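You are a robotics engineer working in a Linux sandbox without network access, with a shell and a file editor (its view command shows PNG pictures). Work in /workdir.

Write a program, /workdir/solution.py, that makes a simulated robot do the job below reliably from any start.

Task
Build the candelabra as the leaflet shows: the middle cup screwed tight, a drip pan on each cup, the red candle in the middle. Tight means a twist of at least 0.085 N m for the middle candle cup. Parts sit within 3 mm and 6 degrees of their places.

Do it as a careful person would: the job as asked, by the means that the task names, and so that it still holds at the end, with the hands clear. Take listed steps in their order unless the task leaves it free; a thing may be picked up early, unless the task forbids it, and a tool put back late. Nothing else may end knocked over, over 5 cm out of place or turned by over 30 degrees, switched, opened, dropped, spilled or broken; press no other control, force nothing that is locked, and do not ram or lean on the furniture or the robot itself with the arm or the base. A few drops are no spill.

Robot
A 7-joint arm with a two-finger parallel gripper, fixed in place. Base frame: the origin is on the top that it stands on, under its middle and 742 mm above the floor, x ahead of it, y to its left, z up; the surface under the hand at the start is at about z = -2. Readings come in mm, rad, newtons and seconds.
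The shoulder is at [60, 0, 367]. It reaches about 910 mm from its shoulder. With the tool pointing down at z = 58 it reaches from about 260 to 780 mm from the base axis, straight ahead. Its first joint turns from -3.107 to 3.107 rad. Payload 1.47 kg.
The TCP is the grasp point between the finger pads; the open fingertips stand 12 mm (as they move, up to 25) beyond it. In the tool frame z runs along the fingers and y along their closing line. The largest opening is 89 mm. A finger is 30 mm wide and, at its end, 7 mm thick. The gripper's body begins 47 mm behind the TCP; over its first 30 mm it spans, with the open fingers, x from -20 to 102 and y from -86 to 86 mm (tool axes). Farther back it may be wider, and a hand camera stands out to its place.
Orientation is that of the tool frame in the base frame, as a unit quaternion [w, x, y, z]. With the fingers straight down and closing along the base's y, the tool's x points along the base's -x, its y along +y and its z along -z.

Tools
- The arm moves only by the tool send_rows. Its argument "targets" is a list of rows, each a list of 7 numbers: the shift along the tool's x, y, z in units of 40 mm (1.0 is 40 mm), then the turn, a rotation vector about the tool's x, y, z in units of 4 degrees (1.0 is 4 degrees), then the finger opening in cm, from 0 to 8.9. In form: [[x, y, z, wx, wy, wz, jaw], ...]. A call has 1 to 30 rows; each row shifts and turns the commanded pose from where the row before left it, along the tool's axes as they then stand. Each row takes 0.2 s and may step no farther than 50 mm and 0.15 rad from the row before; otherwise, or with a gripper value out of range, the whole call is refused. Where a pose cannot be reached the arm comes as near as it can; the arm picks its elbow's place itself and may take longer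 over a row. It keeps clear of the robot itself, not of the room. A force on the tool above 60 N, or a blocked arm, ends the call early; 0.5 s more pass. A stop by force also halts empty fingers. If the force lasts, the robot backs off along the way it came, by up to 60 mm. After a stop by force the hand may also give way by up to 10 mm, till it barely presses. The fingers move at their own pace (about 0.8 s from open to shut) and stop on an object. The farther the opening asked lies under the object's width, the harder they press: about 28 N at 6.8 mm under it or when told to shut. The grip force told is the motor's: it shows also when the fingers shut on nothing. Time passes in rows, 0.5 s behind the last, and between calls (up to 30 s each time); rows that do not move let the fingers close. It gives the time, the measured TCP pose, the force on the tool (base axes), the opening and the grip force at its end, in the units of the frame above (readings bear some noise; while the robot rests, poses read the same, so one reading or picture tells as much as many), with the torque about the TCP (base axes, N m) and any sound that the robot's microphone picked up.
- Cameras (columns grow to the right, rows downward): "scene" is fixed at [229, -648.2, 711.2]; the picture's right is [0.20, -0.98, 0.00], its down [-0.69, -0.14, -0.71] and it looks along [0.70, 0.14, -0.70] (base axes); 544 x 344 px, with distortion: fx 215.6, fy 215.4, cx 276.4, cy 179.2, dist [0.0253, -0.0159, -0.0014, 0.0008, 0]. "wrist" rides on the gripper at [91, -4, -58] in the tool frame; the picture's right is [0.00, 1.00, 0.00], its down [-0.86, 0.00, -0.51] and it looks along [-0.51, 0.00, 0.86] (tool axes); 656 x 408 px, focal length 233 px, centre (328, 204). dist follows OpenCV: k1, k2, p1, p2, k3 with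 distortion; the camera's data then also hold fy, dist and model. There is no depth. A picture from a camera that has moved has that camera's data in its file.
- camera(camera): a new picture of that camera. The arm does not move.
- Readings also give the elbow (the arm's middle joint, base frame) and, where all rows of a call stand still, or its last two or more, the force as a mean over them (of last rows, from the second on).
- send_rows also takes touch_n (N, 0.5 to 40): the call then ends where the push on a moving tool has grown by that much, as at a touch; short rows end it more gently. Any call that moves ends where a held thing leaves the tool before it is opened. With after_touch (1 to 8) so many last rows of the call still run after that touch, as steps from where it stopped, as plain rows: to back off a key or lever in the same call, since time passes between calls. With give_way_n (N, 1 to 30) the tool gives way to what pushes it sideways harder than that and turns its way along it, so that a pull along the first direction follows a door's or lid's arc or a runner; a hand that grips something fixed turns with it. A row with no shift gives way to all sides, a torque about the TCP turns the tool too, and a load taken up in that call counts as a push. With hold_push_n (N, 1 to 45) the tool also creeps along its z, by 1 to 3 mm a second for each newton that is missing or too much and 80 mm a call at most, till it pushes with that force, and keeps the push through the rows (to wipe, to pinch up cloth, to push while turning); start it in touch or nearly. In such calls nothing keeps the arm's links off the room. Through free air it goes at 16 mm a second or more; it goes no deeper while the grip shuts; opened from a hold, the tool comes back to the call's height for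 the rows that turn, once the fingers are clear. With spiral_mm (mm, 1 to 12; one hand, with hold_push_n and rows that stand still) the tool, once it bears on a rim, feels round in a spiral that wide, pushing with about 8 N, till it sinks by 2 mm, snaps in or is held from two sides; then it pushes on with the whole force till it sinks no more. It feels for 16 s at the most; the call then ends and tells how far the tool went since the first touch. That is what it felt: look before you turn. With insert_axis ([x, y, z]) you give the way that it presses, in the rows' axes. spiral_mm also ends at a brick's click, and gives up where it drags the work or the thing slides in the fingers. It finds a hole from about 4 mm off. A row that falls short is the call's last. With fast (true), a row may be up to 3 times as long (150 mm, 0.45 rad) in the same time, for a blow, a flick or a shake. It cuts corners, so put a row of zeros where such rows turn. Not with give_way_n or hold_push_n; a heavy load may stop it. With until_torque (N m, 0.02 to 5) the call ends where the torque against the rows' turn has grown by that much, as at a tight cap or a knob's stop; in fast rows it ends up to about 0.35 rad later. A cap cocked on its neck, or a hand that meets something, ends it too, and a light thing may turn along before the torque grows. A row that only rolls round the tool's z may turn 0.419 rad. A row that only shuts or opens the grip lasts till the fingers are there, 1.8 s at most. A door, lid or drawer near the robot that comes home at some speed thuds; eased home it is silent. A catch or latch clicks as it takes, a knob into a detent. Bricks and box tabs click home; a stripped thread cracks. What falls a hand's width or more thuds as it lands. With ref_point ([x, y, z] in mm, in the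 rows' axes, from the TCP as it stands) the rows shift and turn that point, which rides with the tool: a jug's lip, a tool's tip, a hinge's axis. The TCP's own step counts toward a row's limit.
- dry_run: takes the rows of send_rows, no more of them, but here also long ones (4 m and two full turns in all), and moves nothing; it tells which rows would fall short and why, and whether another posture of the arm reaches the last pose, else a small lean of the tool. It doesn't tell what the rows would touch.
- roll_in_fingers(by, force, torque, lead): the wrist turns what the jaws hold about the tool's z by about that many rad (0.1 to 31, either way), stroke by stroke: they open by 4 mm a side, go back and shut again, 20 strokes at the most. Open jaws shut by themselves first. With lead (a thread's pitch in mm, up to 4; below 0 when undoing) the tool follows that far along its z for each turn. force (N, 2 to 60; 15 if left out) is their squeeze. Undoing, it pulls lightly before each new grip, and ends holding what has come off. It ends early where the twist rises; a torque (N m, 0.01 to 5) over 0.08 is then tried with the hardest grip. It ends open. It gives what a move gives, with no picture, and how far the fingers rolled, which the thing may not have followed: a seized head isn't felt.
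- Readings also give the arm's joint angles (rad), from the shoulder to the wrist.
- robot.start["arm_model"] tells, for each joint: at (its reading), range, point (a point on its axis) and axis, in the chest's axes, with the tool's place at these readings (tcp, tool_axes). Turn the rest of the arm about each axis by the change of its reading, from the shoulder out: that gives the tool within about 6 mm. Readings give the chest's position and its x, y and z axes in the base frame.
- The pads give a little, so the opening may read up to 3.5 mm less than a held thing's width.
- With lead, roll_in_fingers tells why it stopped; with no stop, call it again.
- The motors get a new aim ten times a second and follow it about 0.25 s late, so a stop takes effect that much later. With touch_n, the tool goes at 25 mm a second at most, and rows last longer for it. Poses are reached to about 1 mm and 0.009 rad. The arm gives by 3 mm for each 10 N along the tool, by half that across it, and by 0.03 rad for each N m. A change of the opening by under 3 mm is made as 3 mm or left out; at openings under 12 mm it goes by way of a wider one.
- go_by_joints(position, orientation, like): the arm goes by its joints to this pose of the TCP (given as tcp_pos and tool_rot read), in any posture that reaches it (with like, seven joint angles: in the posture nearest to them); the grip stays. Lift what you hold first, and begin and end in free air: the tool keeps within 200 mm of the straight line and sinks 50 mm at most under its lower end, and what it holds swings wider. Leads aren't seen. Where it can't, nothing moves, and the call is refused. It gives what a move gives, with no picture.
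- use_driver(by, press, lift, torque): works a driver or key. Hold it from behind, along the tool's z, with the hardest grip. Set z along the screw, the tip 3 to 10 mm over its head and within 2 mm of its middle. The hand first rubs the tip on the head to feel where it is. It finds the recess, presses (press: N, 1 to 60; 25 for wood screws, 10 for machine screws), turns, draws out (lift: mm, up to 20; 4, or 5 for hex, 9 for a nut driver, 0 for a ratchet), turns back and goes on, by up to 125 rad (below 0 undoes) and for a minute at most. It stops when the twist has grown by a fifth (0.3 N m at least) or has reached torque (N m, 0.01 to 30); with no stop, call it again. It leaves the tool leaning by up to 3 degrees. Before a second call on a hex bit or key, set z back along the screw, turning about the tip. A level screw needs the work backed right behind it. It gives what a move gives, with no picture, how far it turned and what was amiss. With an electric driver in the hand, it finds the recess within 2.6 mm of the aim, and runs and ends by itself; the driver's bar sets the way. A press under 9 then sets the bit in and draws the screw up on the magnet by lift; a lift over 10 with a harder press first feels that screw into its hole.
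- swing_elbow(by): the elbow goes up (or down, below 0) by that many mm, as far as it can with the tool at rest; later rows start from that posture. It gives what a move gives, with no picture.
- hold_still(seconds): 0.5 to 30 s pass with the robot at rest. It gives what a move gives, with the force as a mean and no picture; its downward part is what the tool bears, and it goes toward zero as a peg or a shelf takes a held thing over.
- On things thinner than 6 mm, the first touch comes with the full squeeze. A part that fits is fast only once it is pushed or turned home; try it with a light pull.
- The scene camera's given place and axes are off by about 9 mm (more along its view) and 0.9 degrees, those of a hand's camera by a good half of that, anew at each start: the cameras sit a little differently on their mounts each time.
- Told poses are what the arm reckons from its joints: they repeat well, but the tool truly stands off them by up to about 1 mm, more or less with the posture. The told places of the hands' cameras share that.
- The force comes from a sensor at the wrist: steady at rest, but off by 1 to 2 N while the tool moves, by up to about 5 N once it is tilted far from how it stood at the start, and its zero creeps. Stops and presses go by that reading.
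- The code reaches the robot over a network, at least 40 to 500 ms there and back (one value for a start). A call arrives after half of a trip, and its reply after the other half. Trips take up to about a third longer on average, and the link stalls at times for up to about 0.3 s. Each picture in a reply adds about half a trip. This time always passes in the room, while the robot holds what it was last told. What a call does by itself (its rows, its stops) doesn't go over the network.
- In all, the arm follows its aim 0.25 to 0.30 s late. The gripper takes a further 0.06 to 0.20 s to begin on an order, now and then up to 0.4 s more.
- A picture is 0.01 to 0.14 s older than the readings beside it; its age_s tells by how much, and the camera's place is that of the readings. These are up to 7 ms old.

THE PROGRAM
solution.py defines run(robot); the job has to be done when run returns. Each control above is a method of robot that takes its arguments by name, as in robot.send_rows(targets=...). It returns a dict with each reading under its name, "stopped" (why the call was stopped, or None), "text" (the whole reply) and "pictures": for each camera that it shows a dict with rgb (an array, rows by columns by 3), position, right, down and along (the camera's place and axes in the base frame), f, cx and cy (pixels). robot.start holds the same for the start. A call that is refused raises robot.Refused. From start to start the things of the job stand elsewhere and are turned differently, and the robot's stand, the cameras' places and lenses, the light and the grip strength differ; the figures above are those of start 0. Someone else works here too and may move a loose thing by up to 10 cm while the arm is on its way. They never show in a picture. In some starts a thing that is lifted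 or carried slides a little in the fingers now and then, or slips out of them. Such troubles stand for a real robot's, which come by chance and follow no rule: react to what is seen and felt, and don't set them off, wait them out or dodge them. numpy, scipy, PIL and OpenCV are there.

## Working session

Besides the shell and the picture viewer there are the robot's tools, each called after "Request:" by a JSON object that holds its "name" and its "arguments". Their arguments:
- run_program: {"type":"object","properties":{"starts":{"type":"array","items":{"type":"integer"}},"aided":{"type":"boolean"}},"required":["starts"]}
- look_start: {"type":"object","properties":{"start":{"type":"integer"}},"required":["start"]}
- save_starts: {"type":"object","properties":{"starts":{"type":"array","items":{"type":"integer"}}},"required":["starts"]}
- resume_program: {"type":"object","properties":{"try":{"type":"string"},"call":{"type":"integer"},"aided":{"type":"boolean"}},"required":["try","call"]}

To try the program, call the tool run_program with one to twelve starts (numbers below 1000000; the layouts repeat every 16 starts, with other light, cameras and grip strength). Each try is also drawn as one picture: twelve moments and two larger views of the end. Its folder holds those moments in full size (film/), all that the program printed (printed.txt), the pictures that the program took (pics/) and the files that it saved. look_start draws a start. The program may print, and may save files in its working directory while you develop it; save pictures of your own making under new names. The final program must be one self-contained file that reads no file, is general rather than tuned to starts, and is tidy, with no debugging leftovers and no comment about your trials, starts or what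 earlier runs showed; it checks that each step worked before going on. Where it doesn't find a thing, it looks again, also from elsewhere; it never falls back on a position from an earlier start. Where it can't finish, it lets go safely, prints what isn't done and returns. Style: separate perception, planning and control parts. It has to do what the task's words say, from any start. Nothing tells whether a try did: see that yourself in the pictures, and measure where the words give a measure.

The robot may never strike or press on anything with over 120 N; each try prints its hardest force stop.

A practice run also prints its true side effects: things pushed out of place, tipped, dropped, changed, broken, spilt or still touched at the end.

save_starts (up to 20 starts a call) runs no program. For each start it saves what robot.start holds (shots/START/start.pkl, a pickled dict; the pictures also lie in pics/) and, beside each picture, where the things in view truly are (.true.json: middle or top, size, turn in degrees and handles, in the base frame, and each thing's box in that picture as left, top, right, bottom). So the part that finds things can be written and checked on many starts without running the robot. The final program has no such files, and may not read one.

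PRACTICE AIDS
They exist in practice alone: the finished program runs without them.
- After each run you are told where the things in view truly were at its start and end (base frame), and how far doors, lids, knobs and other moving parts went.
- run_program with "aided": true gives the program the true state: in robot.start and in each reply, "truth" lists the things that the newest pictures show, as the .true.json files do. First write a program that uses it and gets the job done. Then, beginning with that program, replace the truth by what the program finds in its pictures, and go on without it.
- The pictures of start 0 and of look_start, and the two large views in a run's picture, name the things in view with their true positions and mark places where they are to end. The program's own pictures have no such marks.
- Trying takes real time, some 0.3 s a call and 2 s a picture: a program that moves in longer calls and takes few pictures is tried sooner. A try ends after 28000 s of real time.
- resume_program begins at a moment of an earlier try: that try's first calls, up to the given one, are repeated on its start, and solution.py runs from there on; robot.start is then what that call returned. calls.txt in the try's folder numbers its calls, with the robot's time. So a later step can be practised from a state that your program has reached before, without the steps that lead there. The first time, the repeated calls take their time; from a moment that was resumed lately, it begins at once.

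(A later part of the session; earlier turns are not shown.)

```bash
cd /workdir && cat /tmp/bash_jobs.1000/f0737f8e4c83/stdout | tail -60; cat /tmp/bash_jobs.1000/f0737f8e4c83/rc; cat /tmp/bash_jobs.1000/f0737f8e4c83/stderr | tail -5; wc -l src/*.py
```

```text
84:def turned_about(pose, rotvec, point):
85-    return shift(point) @ turn(rotvec) @ shift(-np.asarray(point)) @ pose
86-
87-
313 0.64 [ 0.06 99.57 -0.  ] [-9.7  -0.1   0.09] [2.23 0.   6.57]
319 0.62 [ 0.05 99.45 -0.01] [-9.74 -0.1   0.05] [2.21 0.   6.13]
326 0.6 [-0.04 99.45 -0.08] [-9.83 -0.07 -0.02] [2.28 0.   5.98]
329 0.57 [-0.12 99.72 -0.12] [-9.91 -0.05 -0.05] [2.02 0.   6.3 ]
341 0.59 [-0.18 99.57 -0.14] [-9.82 -0.05  0.02] [1.89 0.   6.6 ]
363 0.61 [-0.13 99.29 -0.1 ] [-9.83 -0.07 -0.04] [2.35 0.   5.82]
     8 src/00_doc.py
   122 src/10_geometry.py
   290 src/20_solids.py
   131 src/22_parts.py
    30 src/24_leaflet.py
   206 src/30_view.py
   100 src/32_calibration.py
   316 src/34_search.py
   189 src/36_scene.py
    68 src/38_hold.py
   123 src/40_kinematics.py
   154 src/42_space.py
   316 src/44_grasps.py
   169 src/50_manipulator.py
   161 src/52_observer.py
   221 src/54_handler.py
   104 src/56_builder.py
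  2708 totalcat: /tmp/bash_jobs.1000/f0737f8e4c83/rc: No such file or directory
```

```bash
cd /workdir && cat src/38_hold.py; cat dev/t63.py; cat dev/t66.py
```

```text
class Hold:
    """A part between the fingers, with its pose in the tool's frame."""

    SLIPS = ((0.85, grid([0], [0], [-4, 0, 4])),
             (0.72, grid([-4, 0, 4, 9], [-4, 0, 4], [-8, 0, 8])),
             (0.62, grid([0], [0], np.arange(-90, 91, 7.5))),
             (0.68, grid(np.arange(0, 55, 3), np.arange(-30, 31, 3), np.arange(-90, 91, 5))))

    def __init__(self, part, grip):
        place = part.pose @ grip.place
        point = part.point(grip.place[:3, 3])
        self.grip, self.width = grip, part.scale * grip.width
        self.certain, self.mislandings = True, 0
        if "z" in grip.play:
            squaring = swing(place[:3, 2], unit(place[:3, 2] * [1, 0, 1]))
        else:
            squaring = swing(place[:3, 1], np.sign(place[1, 1]) * Y)
        self.part = part.at(shift(-point[1] * Y) @ turned_about(part.pose, squaring, point))

    def body(self, tool):
        return self.part.at(tool @ self.part.pose)

    def pivot(self, tool):
        """The point about which the part can swivel."""
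        return apply(tool, pad_contacts(self.part, np.eye(4)[None], self.width)[0][0])

    def best_fit(self, view, others, guesses, freedom, reaches):
        """Fits each guess, within what the fingers allow; returns the best and how far the view bears it out."""
        fits, pivot = [], self.pivot(view.tool)
        turning = [2 * freedom if axis in self.grip.play else 0.2 for axis in "xyz"]
        for guess in guesses:
            axes = axes_frame(view.tool[:3, 1], (guess.pose @ self.grip.place)[:3, 2])[:3, :3]
            body = fit(guess, [view], leeway((freedom, 0.1, freedom), turning, axes=axes), others, reaches, pivot)
            fits.append((body, Agreement(body, [view], others, 1.3, 0.7)))
        return max(fits, key=lambda pair: pair[1].evidence)

    def slipped(self, view, others, slips):
        """The best fit near the poses into which these slides (down, sideways) and swivels would bring the part."""
        body, pivot, closing = self.body(view.tool), self.pivot(view.tool), view.tool[:3, 1]
        down = unit(closing[2] * closing - Z)
        swivelled = turned_about(body.pose, np.outer(rad(slips[:, 2]), closing), pivot)
        poses = shift(slips[:, :2] @ [down, np.cross(closing, down)]) @ swivelled
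        promise = colour_scores(body.shape, body.scale, poses, {view: view.clear})
        guesses = [body.at(pose) for pose in poses[np.argsort(-promise)[:36]]]
        widest = np.clip(4 * view.focal / norm(body.surface - view.eye, axis=1).min(), 8, 24)
        return self.best_fit(view, others, guesses, 4, (widest, widest / 2, 4, 2, 1.5))

    def lookalike(self, view, others, body):
        """The best fit among the poses in which the end nearest to the camera looks much as it does in this one."""
        end = np.average(body.surface, 0, norm(body.surface - view.eye, axis=1) ** -12.0)
        sight, closing = unit(end - view.eye), view.tool[:3, 1]
        guesses = [body.at(shift(depth * sight) @ turned_about(body.pose, rad(angle) * closing, end))
                   for depth, angle in grid(np.arange(-7.5, 8, 2.5), np.arange(-9, 10, 3))]
        return self.best_fit(view, others, guesses, 2, (4, 2, 1.5))

    def follow(self, view, others):
        """Takes up how the part now sits in the fingers; the larger a slip seems, the better it has to fit."""
        best, agreement = self.best_fit(view, others, [self.body(view.tool)], 1, (4, 3, 1.5, 1.5))
        for doubtful, slips in self.SLIPS:
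            if agreement.share < doubtful:
                rival, challenge = self.slipped(view, others, slips)
                margin = 0.03 * np.sqrt(1 + norm(rival.surface - best.surface, axis=1).mean())
                if min(challenge.share - agreement.share, (challenge.evidence - agreement.evidence) / 100) > margin:
                    best, agreement = self.lookalike(view, others, rival)
        self.certain = agreement.share > 0.5
        if self.certain:
            self.part = best.at(inverse(view.tool) @ best.pose)
        return agreement.share
from rp import *
R=Replay('045_start98');S=R.survey()
V=[R.view(n,24) for n in (293,299,305)]
I=Identifier(V,S.foot,S.screens)
spot=min((s for s,_ in coloured_spots(V,np.array([516,-312,0.]),100,S.foot,S.screens)),key=lambda s:norm(s-[550,-335,15]));print(spot)
b=I.identify(spot,[ARM],[S.foot]);print(b.pose,b.middle)
T5,T8=R.view(305,24).tool,R.view(308,24).tool;tool=shift(T8[:3,3]-T5[:3,3])@T8
loc=inverse(b.pose)@tool;print('tool in part',loc)
g=min(ARM.grips,key=lambda g:norm(g.place[:3,3]*b.scale-apply(loc,18*Z))+10*abs(g.place[1,0]));print(g.place[:3,3],g.play)
H=Hold(b.at(inverse(tool)@b.pose),g);p0=H.part.pose;ims=[]
for n in (313,319,326,329,341,363):
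    v=R.view(n,7)
    if n==313: ims.append(overlay(v,H.body(v.tool),400))
    sh=H.follow(v,S.near(v.tool[:3,3]));print(n,round(sh,2),np.degrees(rotvec_of(H.part.pose@inverse(p0))),H.part.middle,H.pivot(np.eye(4)))
    if n in(313,319,363): ims.append(overlay(v,H.body(v.tool),400))
sheet(ims,4);dump((R.cal.errors,b,tool),'/workdir/dev/t63.pkl')
from rp import *
R=Replay('045_start98');S=R.survey();_,b,tool=undump('/workdir/dev/t63.pkl')
g=ARM.grips[4];H=Hold(b.at(inverse(tool)@b.pose),g);p0=H.part;v=R.view(313,7)
body,pivot=H.body(v.tool),H.pivot(v.tool);print('pivot',H.pivot(np.eye(4)))
G=grid(np.arange(-50,51,3),np.arange(-20,51,3),np.arange(-100,101,5));t=time.time()
poses=shift(pivot+G[:,:1]*v.tool[:3,0]+G[:,1:2]*v.tool[:3,2])@turn(np.outer(rad(G[:,2]),v.tool[:3,1]))@shift(-pivot)@body.pose
I=Identifier([v],S.foot,[]);sc=I.colour_scores(ARM,poses,[v]);print(time.time()-t)
res=[]
for i in np.argsort(-sc)[:300:2]:
    f,A=H.best_fit(v,[],[body.at(poses[i])],4,(12,6,4,2,1.5));res.append((A.evidence,A.share,A.seen,i,f))
res.sort(key=lambda r:-r[0]);ims=[]
for e,s,n,i,f in res[:3]:
    h=f.at(inverse(v.tool)@f.pose);print(round(e),round(s,2),round(n),G[i],int((sc>sc[i]).sum()),np.degrees(rotvec_of(h.pose@inverse(p0.pose))),h.middle-p0.middle,inverse(h.pose)[:3,3],pad_contacts(h,np.eye(4)[None],H.width));ims.append(overlay(v,f,400))
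sheet(ims,3)
```

```bash
cd /workdir && ps aux | grep -E "python|t67" | head; cat dev/t67.py; ls /tmp/bash_jobs.1000/f0737f8e4c83/; cat dev/rp.py
```

```text
agent     7599  0.0  0.0   7696  3272 ?        S    22:26   0:00 timeout 2000 python3 t67.py
agent     7679  0.0  0.0   4320  2648 ?        S    22:36   0:00 grep -E python|t67
from t58 import *
def scene(run,r,ang):
    R=Replay(run);S=R.built([],5);p=S.lying(PAN)[0];S.loose=[b for b in S.loose if b.shape is not PAN]
    for seat in STEPS[5][1:]: S.mounted[seat]=Body(PAN,S.seat_pose(seat),S.foot.scale)
    if run.endswith('96'):
        S.move_work(shift([654,-229,S.table])@turn(rad(71)*Z));q=p.at(shift([r,ang,S.table]))
    else: q=p.at(shift(S.foot.position+r*heading(R.K.azimuth(S.foot.position)+rad(ang))))
    P=Planner(R.K,S);p=P.squared_up(q);S.loose.append(p);return R,S,P,p
def job(a):
    out=''
    for d in (-45,-30,-15,15,30,45):
        R,S,P,p=scene(*a);w=S.work;obs=S.obstacles([S.foot,*S.mounted.values()]);pts=w.surface[w.surface[:,2]>S.table+20]
        room=min(o.distance(apply(turned_about(np.eye(4),rad(x)*Z,S.foot.position),pts)).min() for o in obs for x in np.linspace(0,d,5))
        if room<4: out+=' #';continue
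        S.move_work(S.foot.pose@turn(rad(d)*Z));out+=' '+'-+'[bool(P.choose_pick(p,S.open_seats(),30))]
    return a,out
A=[('045_start96',883,-49),('045_start96',710,-140)]+[('039_start55',86,a) for a in (0,60,120,180,210,240)]+[('040_start72',100,a) for a in (0,270,300)]+[('039_start57',86,a) for a in (150,180,240,270)]+[('039_start58',100,a) for a in (30,150,240,330)]
if __name__=='__main__':
    Replay('045_start96').survey()
    for l in pmap(job,A): print(*l)
pid
stderr
stdout
waiter
from tools import *
import json,glob
lib.log=lambda *a:0
class Replay:
    """Rebuilds views and a scene from a run's own pictures."""
    def __init__(s,run):
        s.run=run;st=start(int(run.split('start')[1]));s.K=Kinematics(st);s.cal=Calibration(s.K)
        s.nums=sorted(int(os.path.basename(f).split('_')[0]) for f in glob.glob(f'/workdir/runs/{run}/pics/*_wrist.png'))
        s.cal.told_mounts=[inverse(told_tool(s.first()))@s.raw(0).told]
    def first(s): return pickle.load(open(f"/workdir/shots/{s.run.split('start')[1]}/start.pkl",'rb'))
    def raw(s,n,opening=88.8):
        f=f'/workdir/runs/{s.run}/pics/{n:03d}_wrist';j=json.load(open(f+'.json'));j['rgb']=cv2.imread(f+'.png')[:,:,::-1].copy();return View(j,None,opening)
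    def view(s,n,opening=62):
        v=s.raw(n,opening);v.number=n;v.joints=s.K.solve((v.told@inverse(s.cal.told_mount))[None])[0][0];s.cal.place(v)
        if hasattr(s,'colour'): v.set_table_colour(s.colour)
        return v
    def survey(s,fresh=False):
        c=f'/workdir/dev/rp_{s.run}.pkl'
        if os.path.exists(c) and not fresh: s.cal.errors,s.colour,S=undump(c);return S
        V=[s.view(n,88.8) for n in s.nums[1:19]];s.cal.solve(V);V=V[:12];S=Scene()
        S.screens=[STAND,*find_leaflets(s.cal.feature_points(V),V)];S.foot=find_foot(V,S.screens);s.colour=table_colour_round(S.foot,V)
        for v in V: v.set_table_colour(s.colour)
        S.rack=find_rack(V,S.foot,S.screens);S.search(V,S.foot.position,500);S.clutter=find_clutter(V,S.foot,S.screens,S.bodies(S.screens));S.mark_tabletop()
        dump((s.cal.errors,s.colour,S),c);return S
    def built(s,nums,steps=6):
        S=s.survey()
        for seat in [x for st in STEPS[:steps] for x in st]:
            S.mounted[seat]=Body(seat.shape,S.seat_pose(seat),S.foot.scale);S.loose=[b for b in S.loose if b.shape is not seat.shape]
        if nums: print('found',S.find_work([s.view(n) for n in nums]),S.foot.position)
        return S
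```

```bash
cd /workdir && cat src/56_builder.py src/54_handler.py
```

```text
class Builder:
    """Decides what is to be done next, until the candelabra is built."""

    PATIENCE = 45
    INSPECTED_BEFORE = [step for step in STEPS if step[0].shape in CANDLES] + [[]]

    def __init__(self, robot):
        kinematics = Kinematics(robot.start)
        self.scene = Scene()
        self.planner = Planner(kinematics, self.scene)
        self.arm = Manipulator(robot, self.planner, Calibration(kinematics))
        self.observer = Observer(self.arm)
        self.handler = Handler(self.observer)
        self.doubts, self.fetches, self.insertions_left = [], 0, 0
        self.clearings, self.inspected, self.reported = Counter(), False, set()

    def fetch(self, parts, seats):
        """Takes one of the parts, the most hemmed in first, to put it into one of the seats or else aside."""
        parts, latest = sorted(parts, key=self.planner.room_beside_arms), self.handler.last_put_down
        part = latest if latest in parts else parts[self.fetches // 2 % len(parts)]
        self.fetches, self.inspected = self.fetches + 1, False
        part = self.observer.inspect(part)
        part = self.scene.replace(part, self.planner.squared_up(part))
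        pick = self.planner.choose_pick(part, seats, self.fetches)
        if not pick:
            raise Setback(f"there is no way to take the {part.shape.name}")
        self.insertions_left = 3 if pick.goals.seats else 0
        self.handler.grasp(part, pick)

    def deliver(self, seats):
        """Puts the held part into a seat or, failing that, down on the table."""
        self.insertions_left -= 1
        ready = self.insertions_left >= 0 and self.arm.hold.certain and self.arm.held.shape is seats[0].shape
        if not (ready and self.handler.insert(seats)):
            self.handler.put_down()

    def advance(self):
        """Does the next thing that is due; false if there is none."""
        scene, observer, seats = self.scene, self.observer, self.scene.open_seats()
        if scene.work_lost:
            observer.find_work()
        elif self.doubts:
            observer.review(self.doubts.pop())
        elif scene.unchecked:
            observer.confirm(scene.unchecked[0])
        elif not (self.inspected or self.arm.hold) and seats in self.INSPECTED_BEFORE:
            observer.inspect_work()
            self.inspected = True
        elif not seats:
            return False
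        elif not scene.work_measured:
            observer.measure_work()
        elif self.arm.hold:
            self.deliver(seats)
        elif scene.missing() and observer.hints or not scene.lying(seats[0].shape):
            observer.search()
        elif self.clearings[seats[0].shape] < 8 and (in_the_way := self.planner.under_arms(seats[0].shape)):
            self.clearings[seats[0].shape] += 1
            self.fetch(in_the_way, [])
            self.fetches = 0
        else:
            self.fetch(scene.lying(seats[0].shape), seats)
        return True

    def attempt(self, step):
        """Takes a step and returns its result; after a setback, says so, notes where to look and returns true."""
        try:
            return step()
        except (Setback, self.arm.robot.Refused) as setback:
            if str(setback) not in self.reported:
                print(f"Trying again: {setback}.")
            self.reported.add(str(setback))
            if (place := getattr(setback, "place", None)) is not None:
                self.doubts.append(place)
            return True

    def build(self):
        self.observer.survey()
        most, idle = 0, 0
        while self.attempt(self.advance):
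            idle += 1
            if len(self.scene.mounted) > most and not self.scene.unchecked:
                most, idle, self.fetches, self.reported = len(self.scene.mounted), 0, 0, set()
            if idle > self.PATIENCE:
                raise Impasse("too many tries have failed")

    def withdraw(self):
        """Sets down what the hand still holds and takes the hand clear."""
        for _ in range(4):
            if self.arm.hold:
                self.attempt(self.handler.put_down)
        self.attempt(lambda: self.arm.climb(self.scene.skyline + 120))


def run(robot):
    builder = Builder(robot)
    try:
        builder.build()
        print("The candelabra is built, and each part was seen to sit in its place.")
    except Exception as trouble:
        undone = [seat.name for seat in SEATS if seat not in builder.scene.mounted or seat in builder.scene.unchecked]
        print(f"Stopped: {trouble}. Not done: {', '.join(undone) or 'the last inspection'}.")
    if builder.scene.foot:
        builder.withdraw()
def ring_of_nudges(radius, count):
    """Sideways shifts all round, those along the part's x axis first."""
    return list(shift(radius * heading(np.array(sorted(wrap(np.arange(count) * 2 * np.pi / count), key=abs)))))


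class Handler:
    """The things that the hand does with a part."""

    LIGHT, GENTLE, FIRM, SNAGGED = 1.5, 2.8, 6.0, 11.0
    SQUEEZE = 9.0
    SHIFTS = ring_of_nudges(1.2, 6) + ring_of_nudges(2.5, 8)
    TWISTS = list(turn(np.outer(rad([3, -3, 6, -6, 9, -9]), Z)))
    WIGGLES = [*turn(rad(2) * np.array([Y, -Y, X, -X, Z, -Z])), *ring_of_nudges(0.8, 4)]

    def __init__(self, observer):
        self.observer, self.arm = observer, observer.arm
        self.planner, self.scene = observer.planner, observer.scene
        self.last_put_down = None

    def grasp(self, part, pick):
        """Takes the part and lifts it clear."""
        arm, scene = self.arm, self.scene
        tool, manner = pick.pose @ pick.grasp, pick.manner
        way = open_way(tool, manner.way, manner.lengthwise)
        width = part.scale * pick.grip.width
        arm.set_jaw(width + manner.room)
        arm.travel_to(tool, way)
        try:
            for share in (0.5, 0):
                if not scene.still_there(part, [self.observer.view()]):
                    raise Setback(f"the {part.shape.name} was moved", part.middle)
                if not arm.move(shift(share * way) @ tool, 4, touch_n=arm.GUARD):
                    raise Setback("the hand met something", part.middle)
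            arm.set_jaw(width - self.SQUEEZE)
            if not -4 < arm.opening - width < 3:
                arm.set_jaw(width + manner.room)
                raise Setback(f"the fingers missed the {part.shape.name}", part.middle)
        except Setback:
            self.planner.shunned.append(tool)
            arm.move(shift(way) @ tool, 10)
            raise
        scene.replace(part, None)
        arm.hold = Hold(part.at(inverse(arm.tool) @ pick.pose), pick.grip)
        if not arm.move_by(manner.way, 4, touch_n=self.SNAGGED):
            self.planner.shunned.append(tool)
            arm.move(tool, 4, touch_n=2 * self.SNAGGED)
            self.release(scene.replace(None, part), width, Planner.HOVER)
            raise Setback(f"the {part.shape.name} does not come free", part.middle)
        self.observer.view()

    def release(self, part, width, height):
        """Opens the fingers and takes them off a part that they hold at this width."""
        self.arm.hold = None
        self.arm.set_jaw(width + FINGER_ROOM)
        self.arm.move_by(self.planner.way_off(part, self.arm.tool, width, height), 10)

    def height_over(self, pose):
        return self.arm.held.position[2] - pose[2, 3]

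    def hover(self, pose, height, most_lean):
        """Brings the held part to this height over a pose, unless it was seen to lean by more than so much."""
        arm, name = self.arm, self.arm.held.shape.name
        tool = shift(height * Z) @ arm.tool_for(pose)
        if gap(tool, arm.tool)[1] > rad(22) or angle_between(arm.held.axis, pose[:3, 2]) > most_lean:
            raise Setback(f"the {name} has turned in the fingers")
        if not arm.move(tool, 5, touch_n=self.GENTLE):
            raise Setback(f"the {name} met something above its place", pose[:3, 3])

    def lower(self, pose, gates, force, below=10):
        """Lowers the held part to a pose, slowly near these heights, until it bears; returns its height."""
        heights = [self.height_over(pose)]
        while heights[-1] > -below:
            clear = min(abs(heights[-1] - gate + 1) for gate in [*gates, 0])
            heights.append(heights[-1] - np.clip((clear - 3) / 2, 0.6, 3))
        self.arm.follow(shift(np.outer(heights, Z)) @ self.arm.tool_for(pose), touch_n=force)
        return self.height_over(pose)

    def put_down(self):
        """Sets the held part down at a free place on the table.

        It has to bear at about the height that its look in the fingers gives, unless that has proved unreliable.
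        """
        arm = self.arm
        pose = self.planner.resting_place(arm.hold, arm.tool, arm.joints)
        if pose is None:
            raise Setback(f"there is no room to put the {arm.held.shape.name} down")
        arm.travel_to(arm.tool_for(pose), Planner.HOVER * Z)
        self.observer.view()
        self.hover(pose, Planner.HOVER - 5, rad(12))
        below, above = (20, 8) if arm.hold.certain and arm.hold.mislandings < 2 else (45, np.inf)
        if not 1 - below < self.lower(pose, [], self.LIGHT, below) < above:
            arm.hold.mislandings += 1
            self.planner.shunned.append(arm.tool_for(pose))
            arm.move(shift(Planner.HOVER * Z) @ arm.tool_for(pose))
            raise Setback("the part did not come to bear on the table", pose[:3, 3])
        self.last_put_down = self.scene.replace(None, arm.held)
        self.release(arm.held, arm.hold.width, Planner.HOVER)

    def line_up(self, seat, spin, height):
        """Looks at the seat and at the held part, and brings the part to this height over it; returns its goal."""
        if not self.scene.follow_seat(seat, [self.observer.view()]):
            raise Setback("the candelabra is not where it was")
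        if not self.arm.hold.certain:
            raise Setback(f"the {seat.shape.name} cannot be made out between the fingers")
        pose = self.scene.seat_pose(seat) @ spin
        self.hover(pose, height, rad(5))
        return pose

    def slide_on(self, pose, gates, home):
        """Lowers the part until it is home or on a rim; where it binds, gives way to the side and wiggles it.

        An arm is pushed but gently until its tenon is well inside the socket, or it would swivel in the fingers.
        """
        hanging, delicate = self.arm.force, self.arm.held.shape is ARM
        allowed = (0, 2, 4) if delicate else (1, 3, 7)
        height, pushes = self.lower(pose, gates, self.LIGHT), 0
        for wiggle in [np.eye(4)] * 3 + self.WIGGLES:
            on_rim, shallow = any(abs(height - gates - 1) < 2.1), any(abs(height - gates + 1.5) < 4.6)
            if height < home or pushes >= allowed[0 if on_rim else 1 if shallow else 2]:
                break
            sideways = (self.arm.force - hanging) * [1, 1, 0]
            pose = shift(0.6 * unit(sideways) * (norm(sideways) > 0.9)) @ pose
            force = self.GENTLE if shallow and delicate else self.FIRM
            before, height = height, self.lower(pose @ wiggle, gates, force)
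            pushes = pushes + 1 if before - height < 3 else 0
        return height

    def feel_in(self, seat, spin):
        """Lowers the held part into its seat; where it catches on a rim, lifts it and tries again close by."""
        arm, gates = self.arm, self.scene.foot.scale * np.array(seat.gates)
        height, home = gates[0], gates[0] - 4 if seat.shape is CUP else 1.8
        unseen_slide = 5.0 * (seat.shape in CANDLES)
        self.line_up(seat, spin, height + 10)
        for nudge in [np.eye(4)] * 2 + self.TWISTS * (seat.shape is HUB) + self.SHIFTS:
            pose = self.line_up(seat, spin @ nudge, height + 3)
            height = self.slide_on(pose, gates, home)
            if height < home + unseen_slide:
                in_place = self.scene.follow_work([self.observer.view()])
                if not (in_place and arm.hold.certain and -9 < self.height_over(pose) < home + unseen_slide + 1.5):
                    raise Setback(f"the {seat.shape.name} does not bear on its seat")
                return
            gates += 0.5 * (height + 0.3 - gates) * (abs(height - gates - 1) < 2.1)
            height = min(gates[gates > height - 1], default=height)
            arm.move_by((height + 3 - self.height_over(pose)) * Z, 5)
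        raise Setback(f"the {seat.name} does not go in")

    def tighten(self, width):
        """Turns the cup on degree by degree, measuring the twist at rest.

        True once that is far above what is asked, or has long stayed above it, as when the foot turns along.
        """
        arm, twists = self.arm, np.zeros(36)
        arm.rest()
        slack = arm.twist
        arm.set_jaw(width - self.SQUEEZE)
        for step in range(len(twists)):
            arm.twist_by(rad(1))
            twists[step] = arm.twist - slack
            if tight := twists[step] >= 2.5 * TIGHT or (twists >= 1.15 * TIGHT).sum() >= 18:
                break
        arm.set_jaw(width + FINGER_ROOM)
        return tight

    def screwed_home(self, seat, to_go):
        """Whether the cup is down on the collar, by a look and by the way that the turns made leave to go."""
        scene, views = self.scene, [self.observer.view()]
        scene.follow_work(views)
        cup = scene.part_over(seat, views, 0.5)
        scene.work_lost = True
        return (scene.misfit(seat, cup) if cup else 1.5) < (2 if to_go < 2.5 else 1)

    def screw(self, seat):
        """Runs the held cup down its thread and tightens it. If it does not come home, it is taken off again."""
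        arm, scene = self.arm, self.scene
        hold, lead, to_go = arm.hold, scene.foot.scale * THREAD_PITCH, self.height_over(scene.seat_pose(seat))
        scene.work_lost = True
        for _ in range(6):
            advance, stop = arm.roll(lead, 1.25 * TIGHT)
            arm.set_jaw(hold.width + FINGER_ROOM)
            to_go -= advance
            if (stop or to_go < 0) and self.tighten(hold.width):
                if self.screwed_home(seat, to_go):
                    return
                break
        for _ in range(5):
            if "come off" in arm.roll(-lead, 5 * TIGHT)[1]:
                arm.set_jaw(hold.width - self.SQUEEZE)
                arm.hold = hold
                raise Setback("the middle cup did not screw home")
            arm.set_jaw(hold.width + FINGER_ROOM)
        raise Impasse("the middle cup can neither be screwed home nor taken off again")

    def insert(self, seats):
        """Puts the held part into one of the seats and lets go; false if none of them can be reached.

        A part that does not go in is lifted off again, unless it sticks fast; then it is left there to be looked at.
        """
        arm, scene, goals = self.arm, self.scene, self.planner.seat_goals(seats)
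        cost, goal, spin = self.planner.placing(arm.hold, goals, arm.joints)
        if not np.isfinite(cost):
            return False
        seat, hold = seats[goal], arm.hold
        arm.travel_to(arm.tool_for(scene.seat_pose(seat) @ spin), goals.height * Z)
        above = arm.aim
        try:
            self.feel_in(seat, spin)
            if seat.shape is CUP:
                self.screw(seat)
        except Setback:
            self.planner.shunned.append(stuck := arm.aim)
            if arm.move_by((above - stuck)[2, 3] * Z, 5, touch_n=self.SNAGGED) or not arm.hold:
                raise
            arm.move(stuck, 4, touch_n=2 * self.SNAGGED)
            if seat.shape is CUP:
                self.screw(seat)
        part = hold.part.at(scene.seat_pose(seat) @ spin)
        self.release(part, hold.width, goals.height)
        scene.mounted[seat] = part
        if seat.shape is not CUP:
            scene.unchecked.append(seat)
        return True
```

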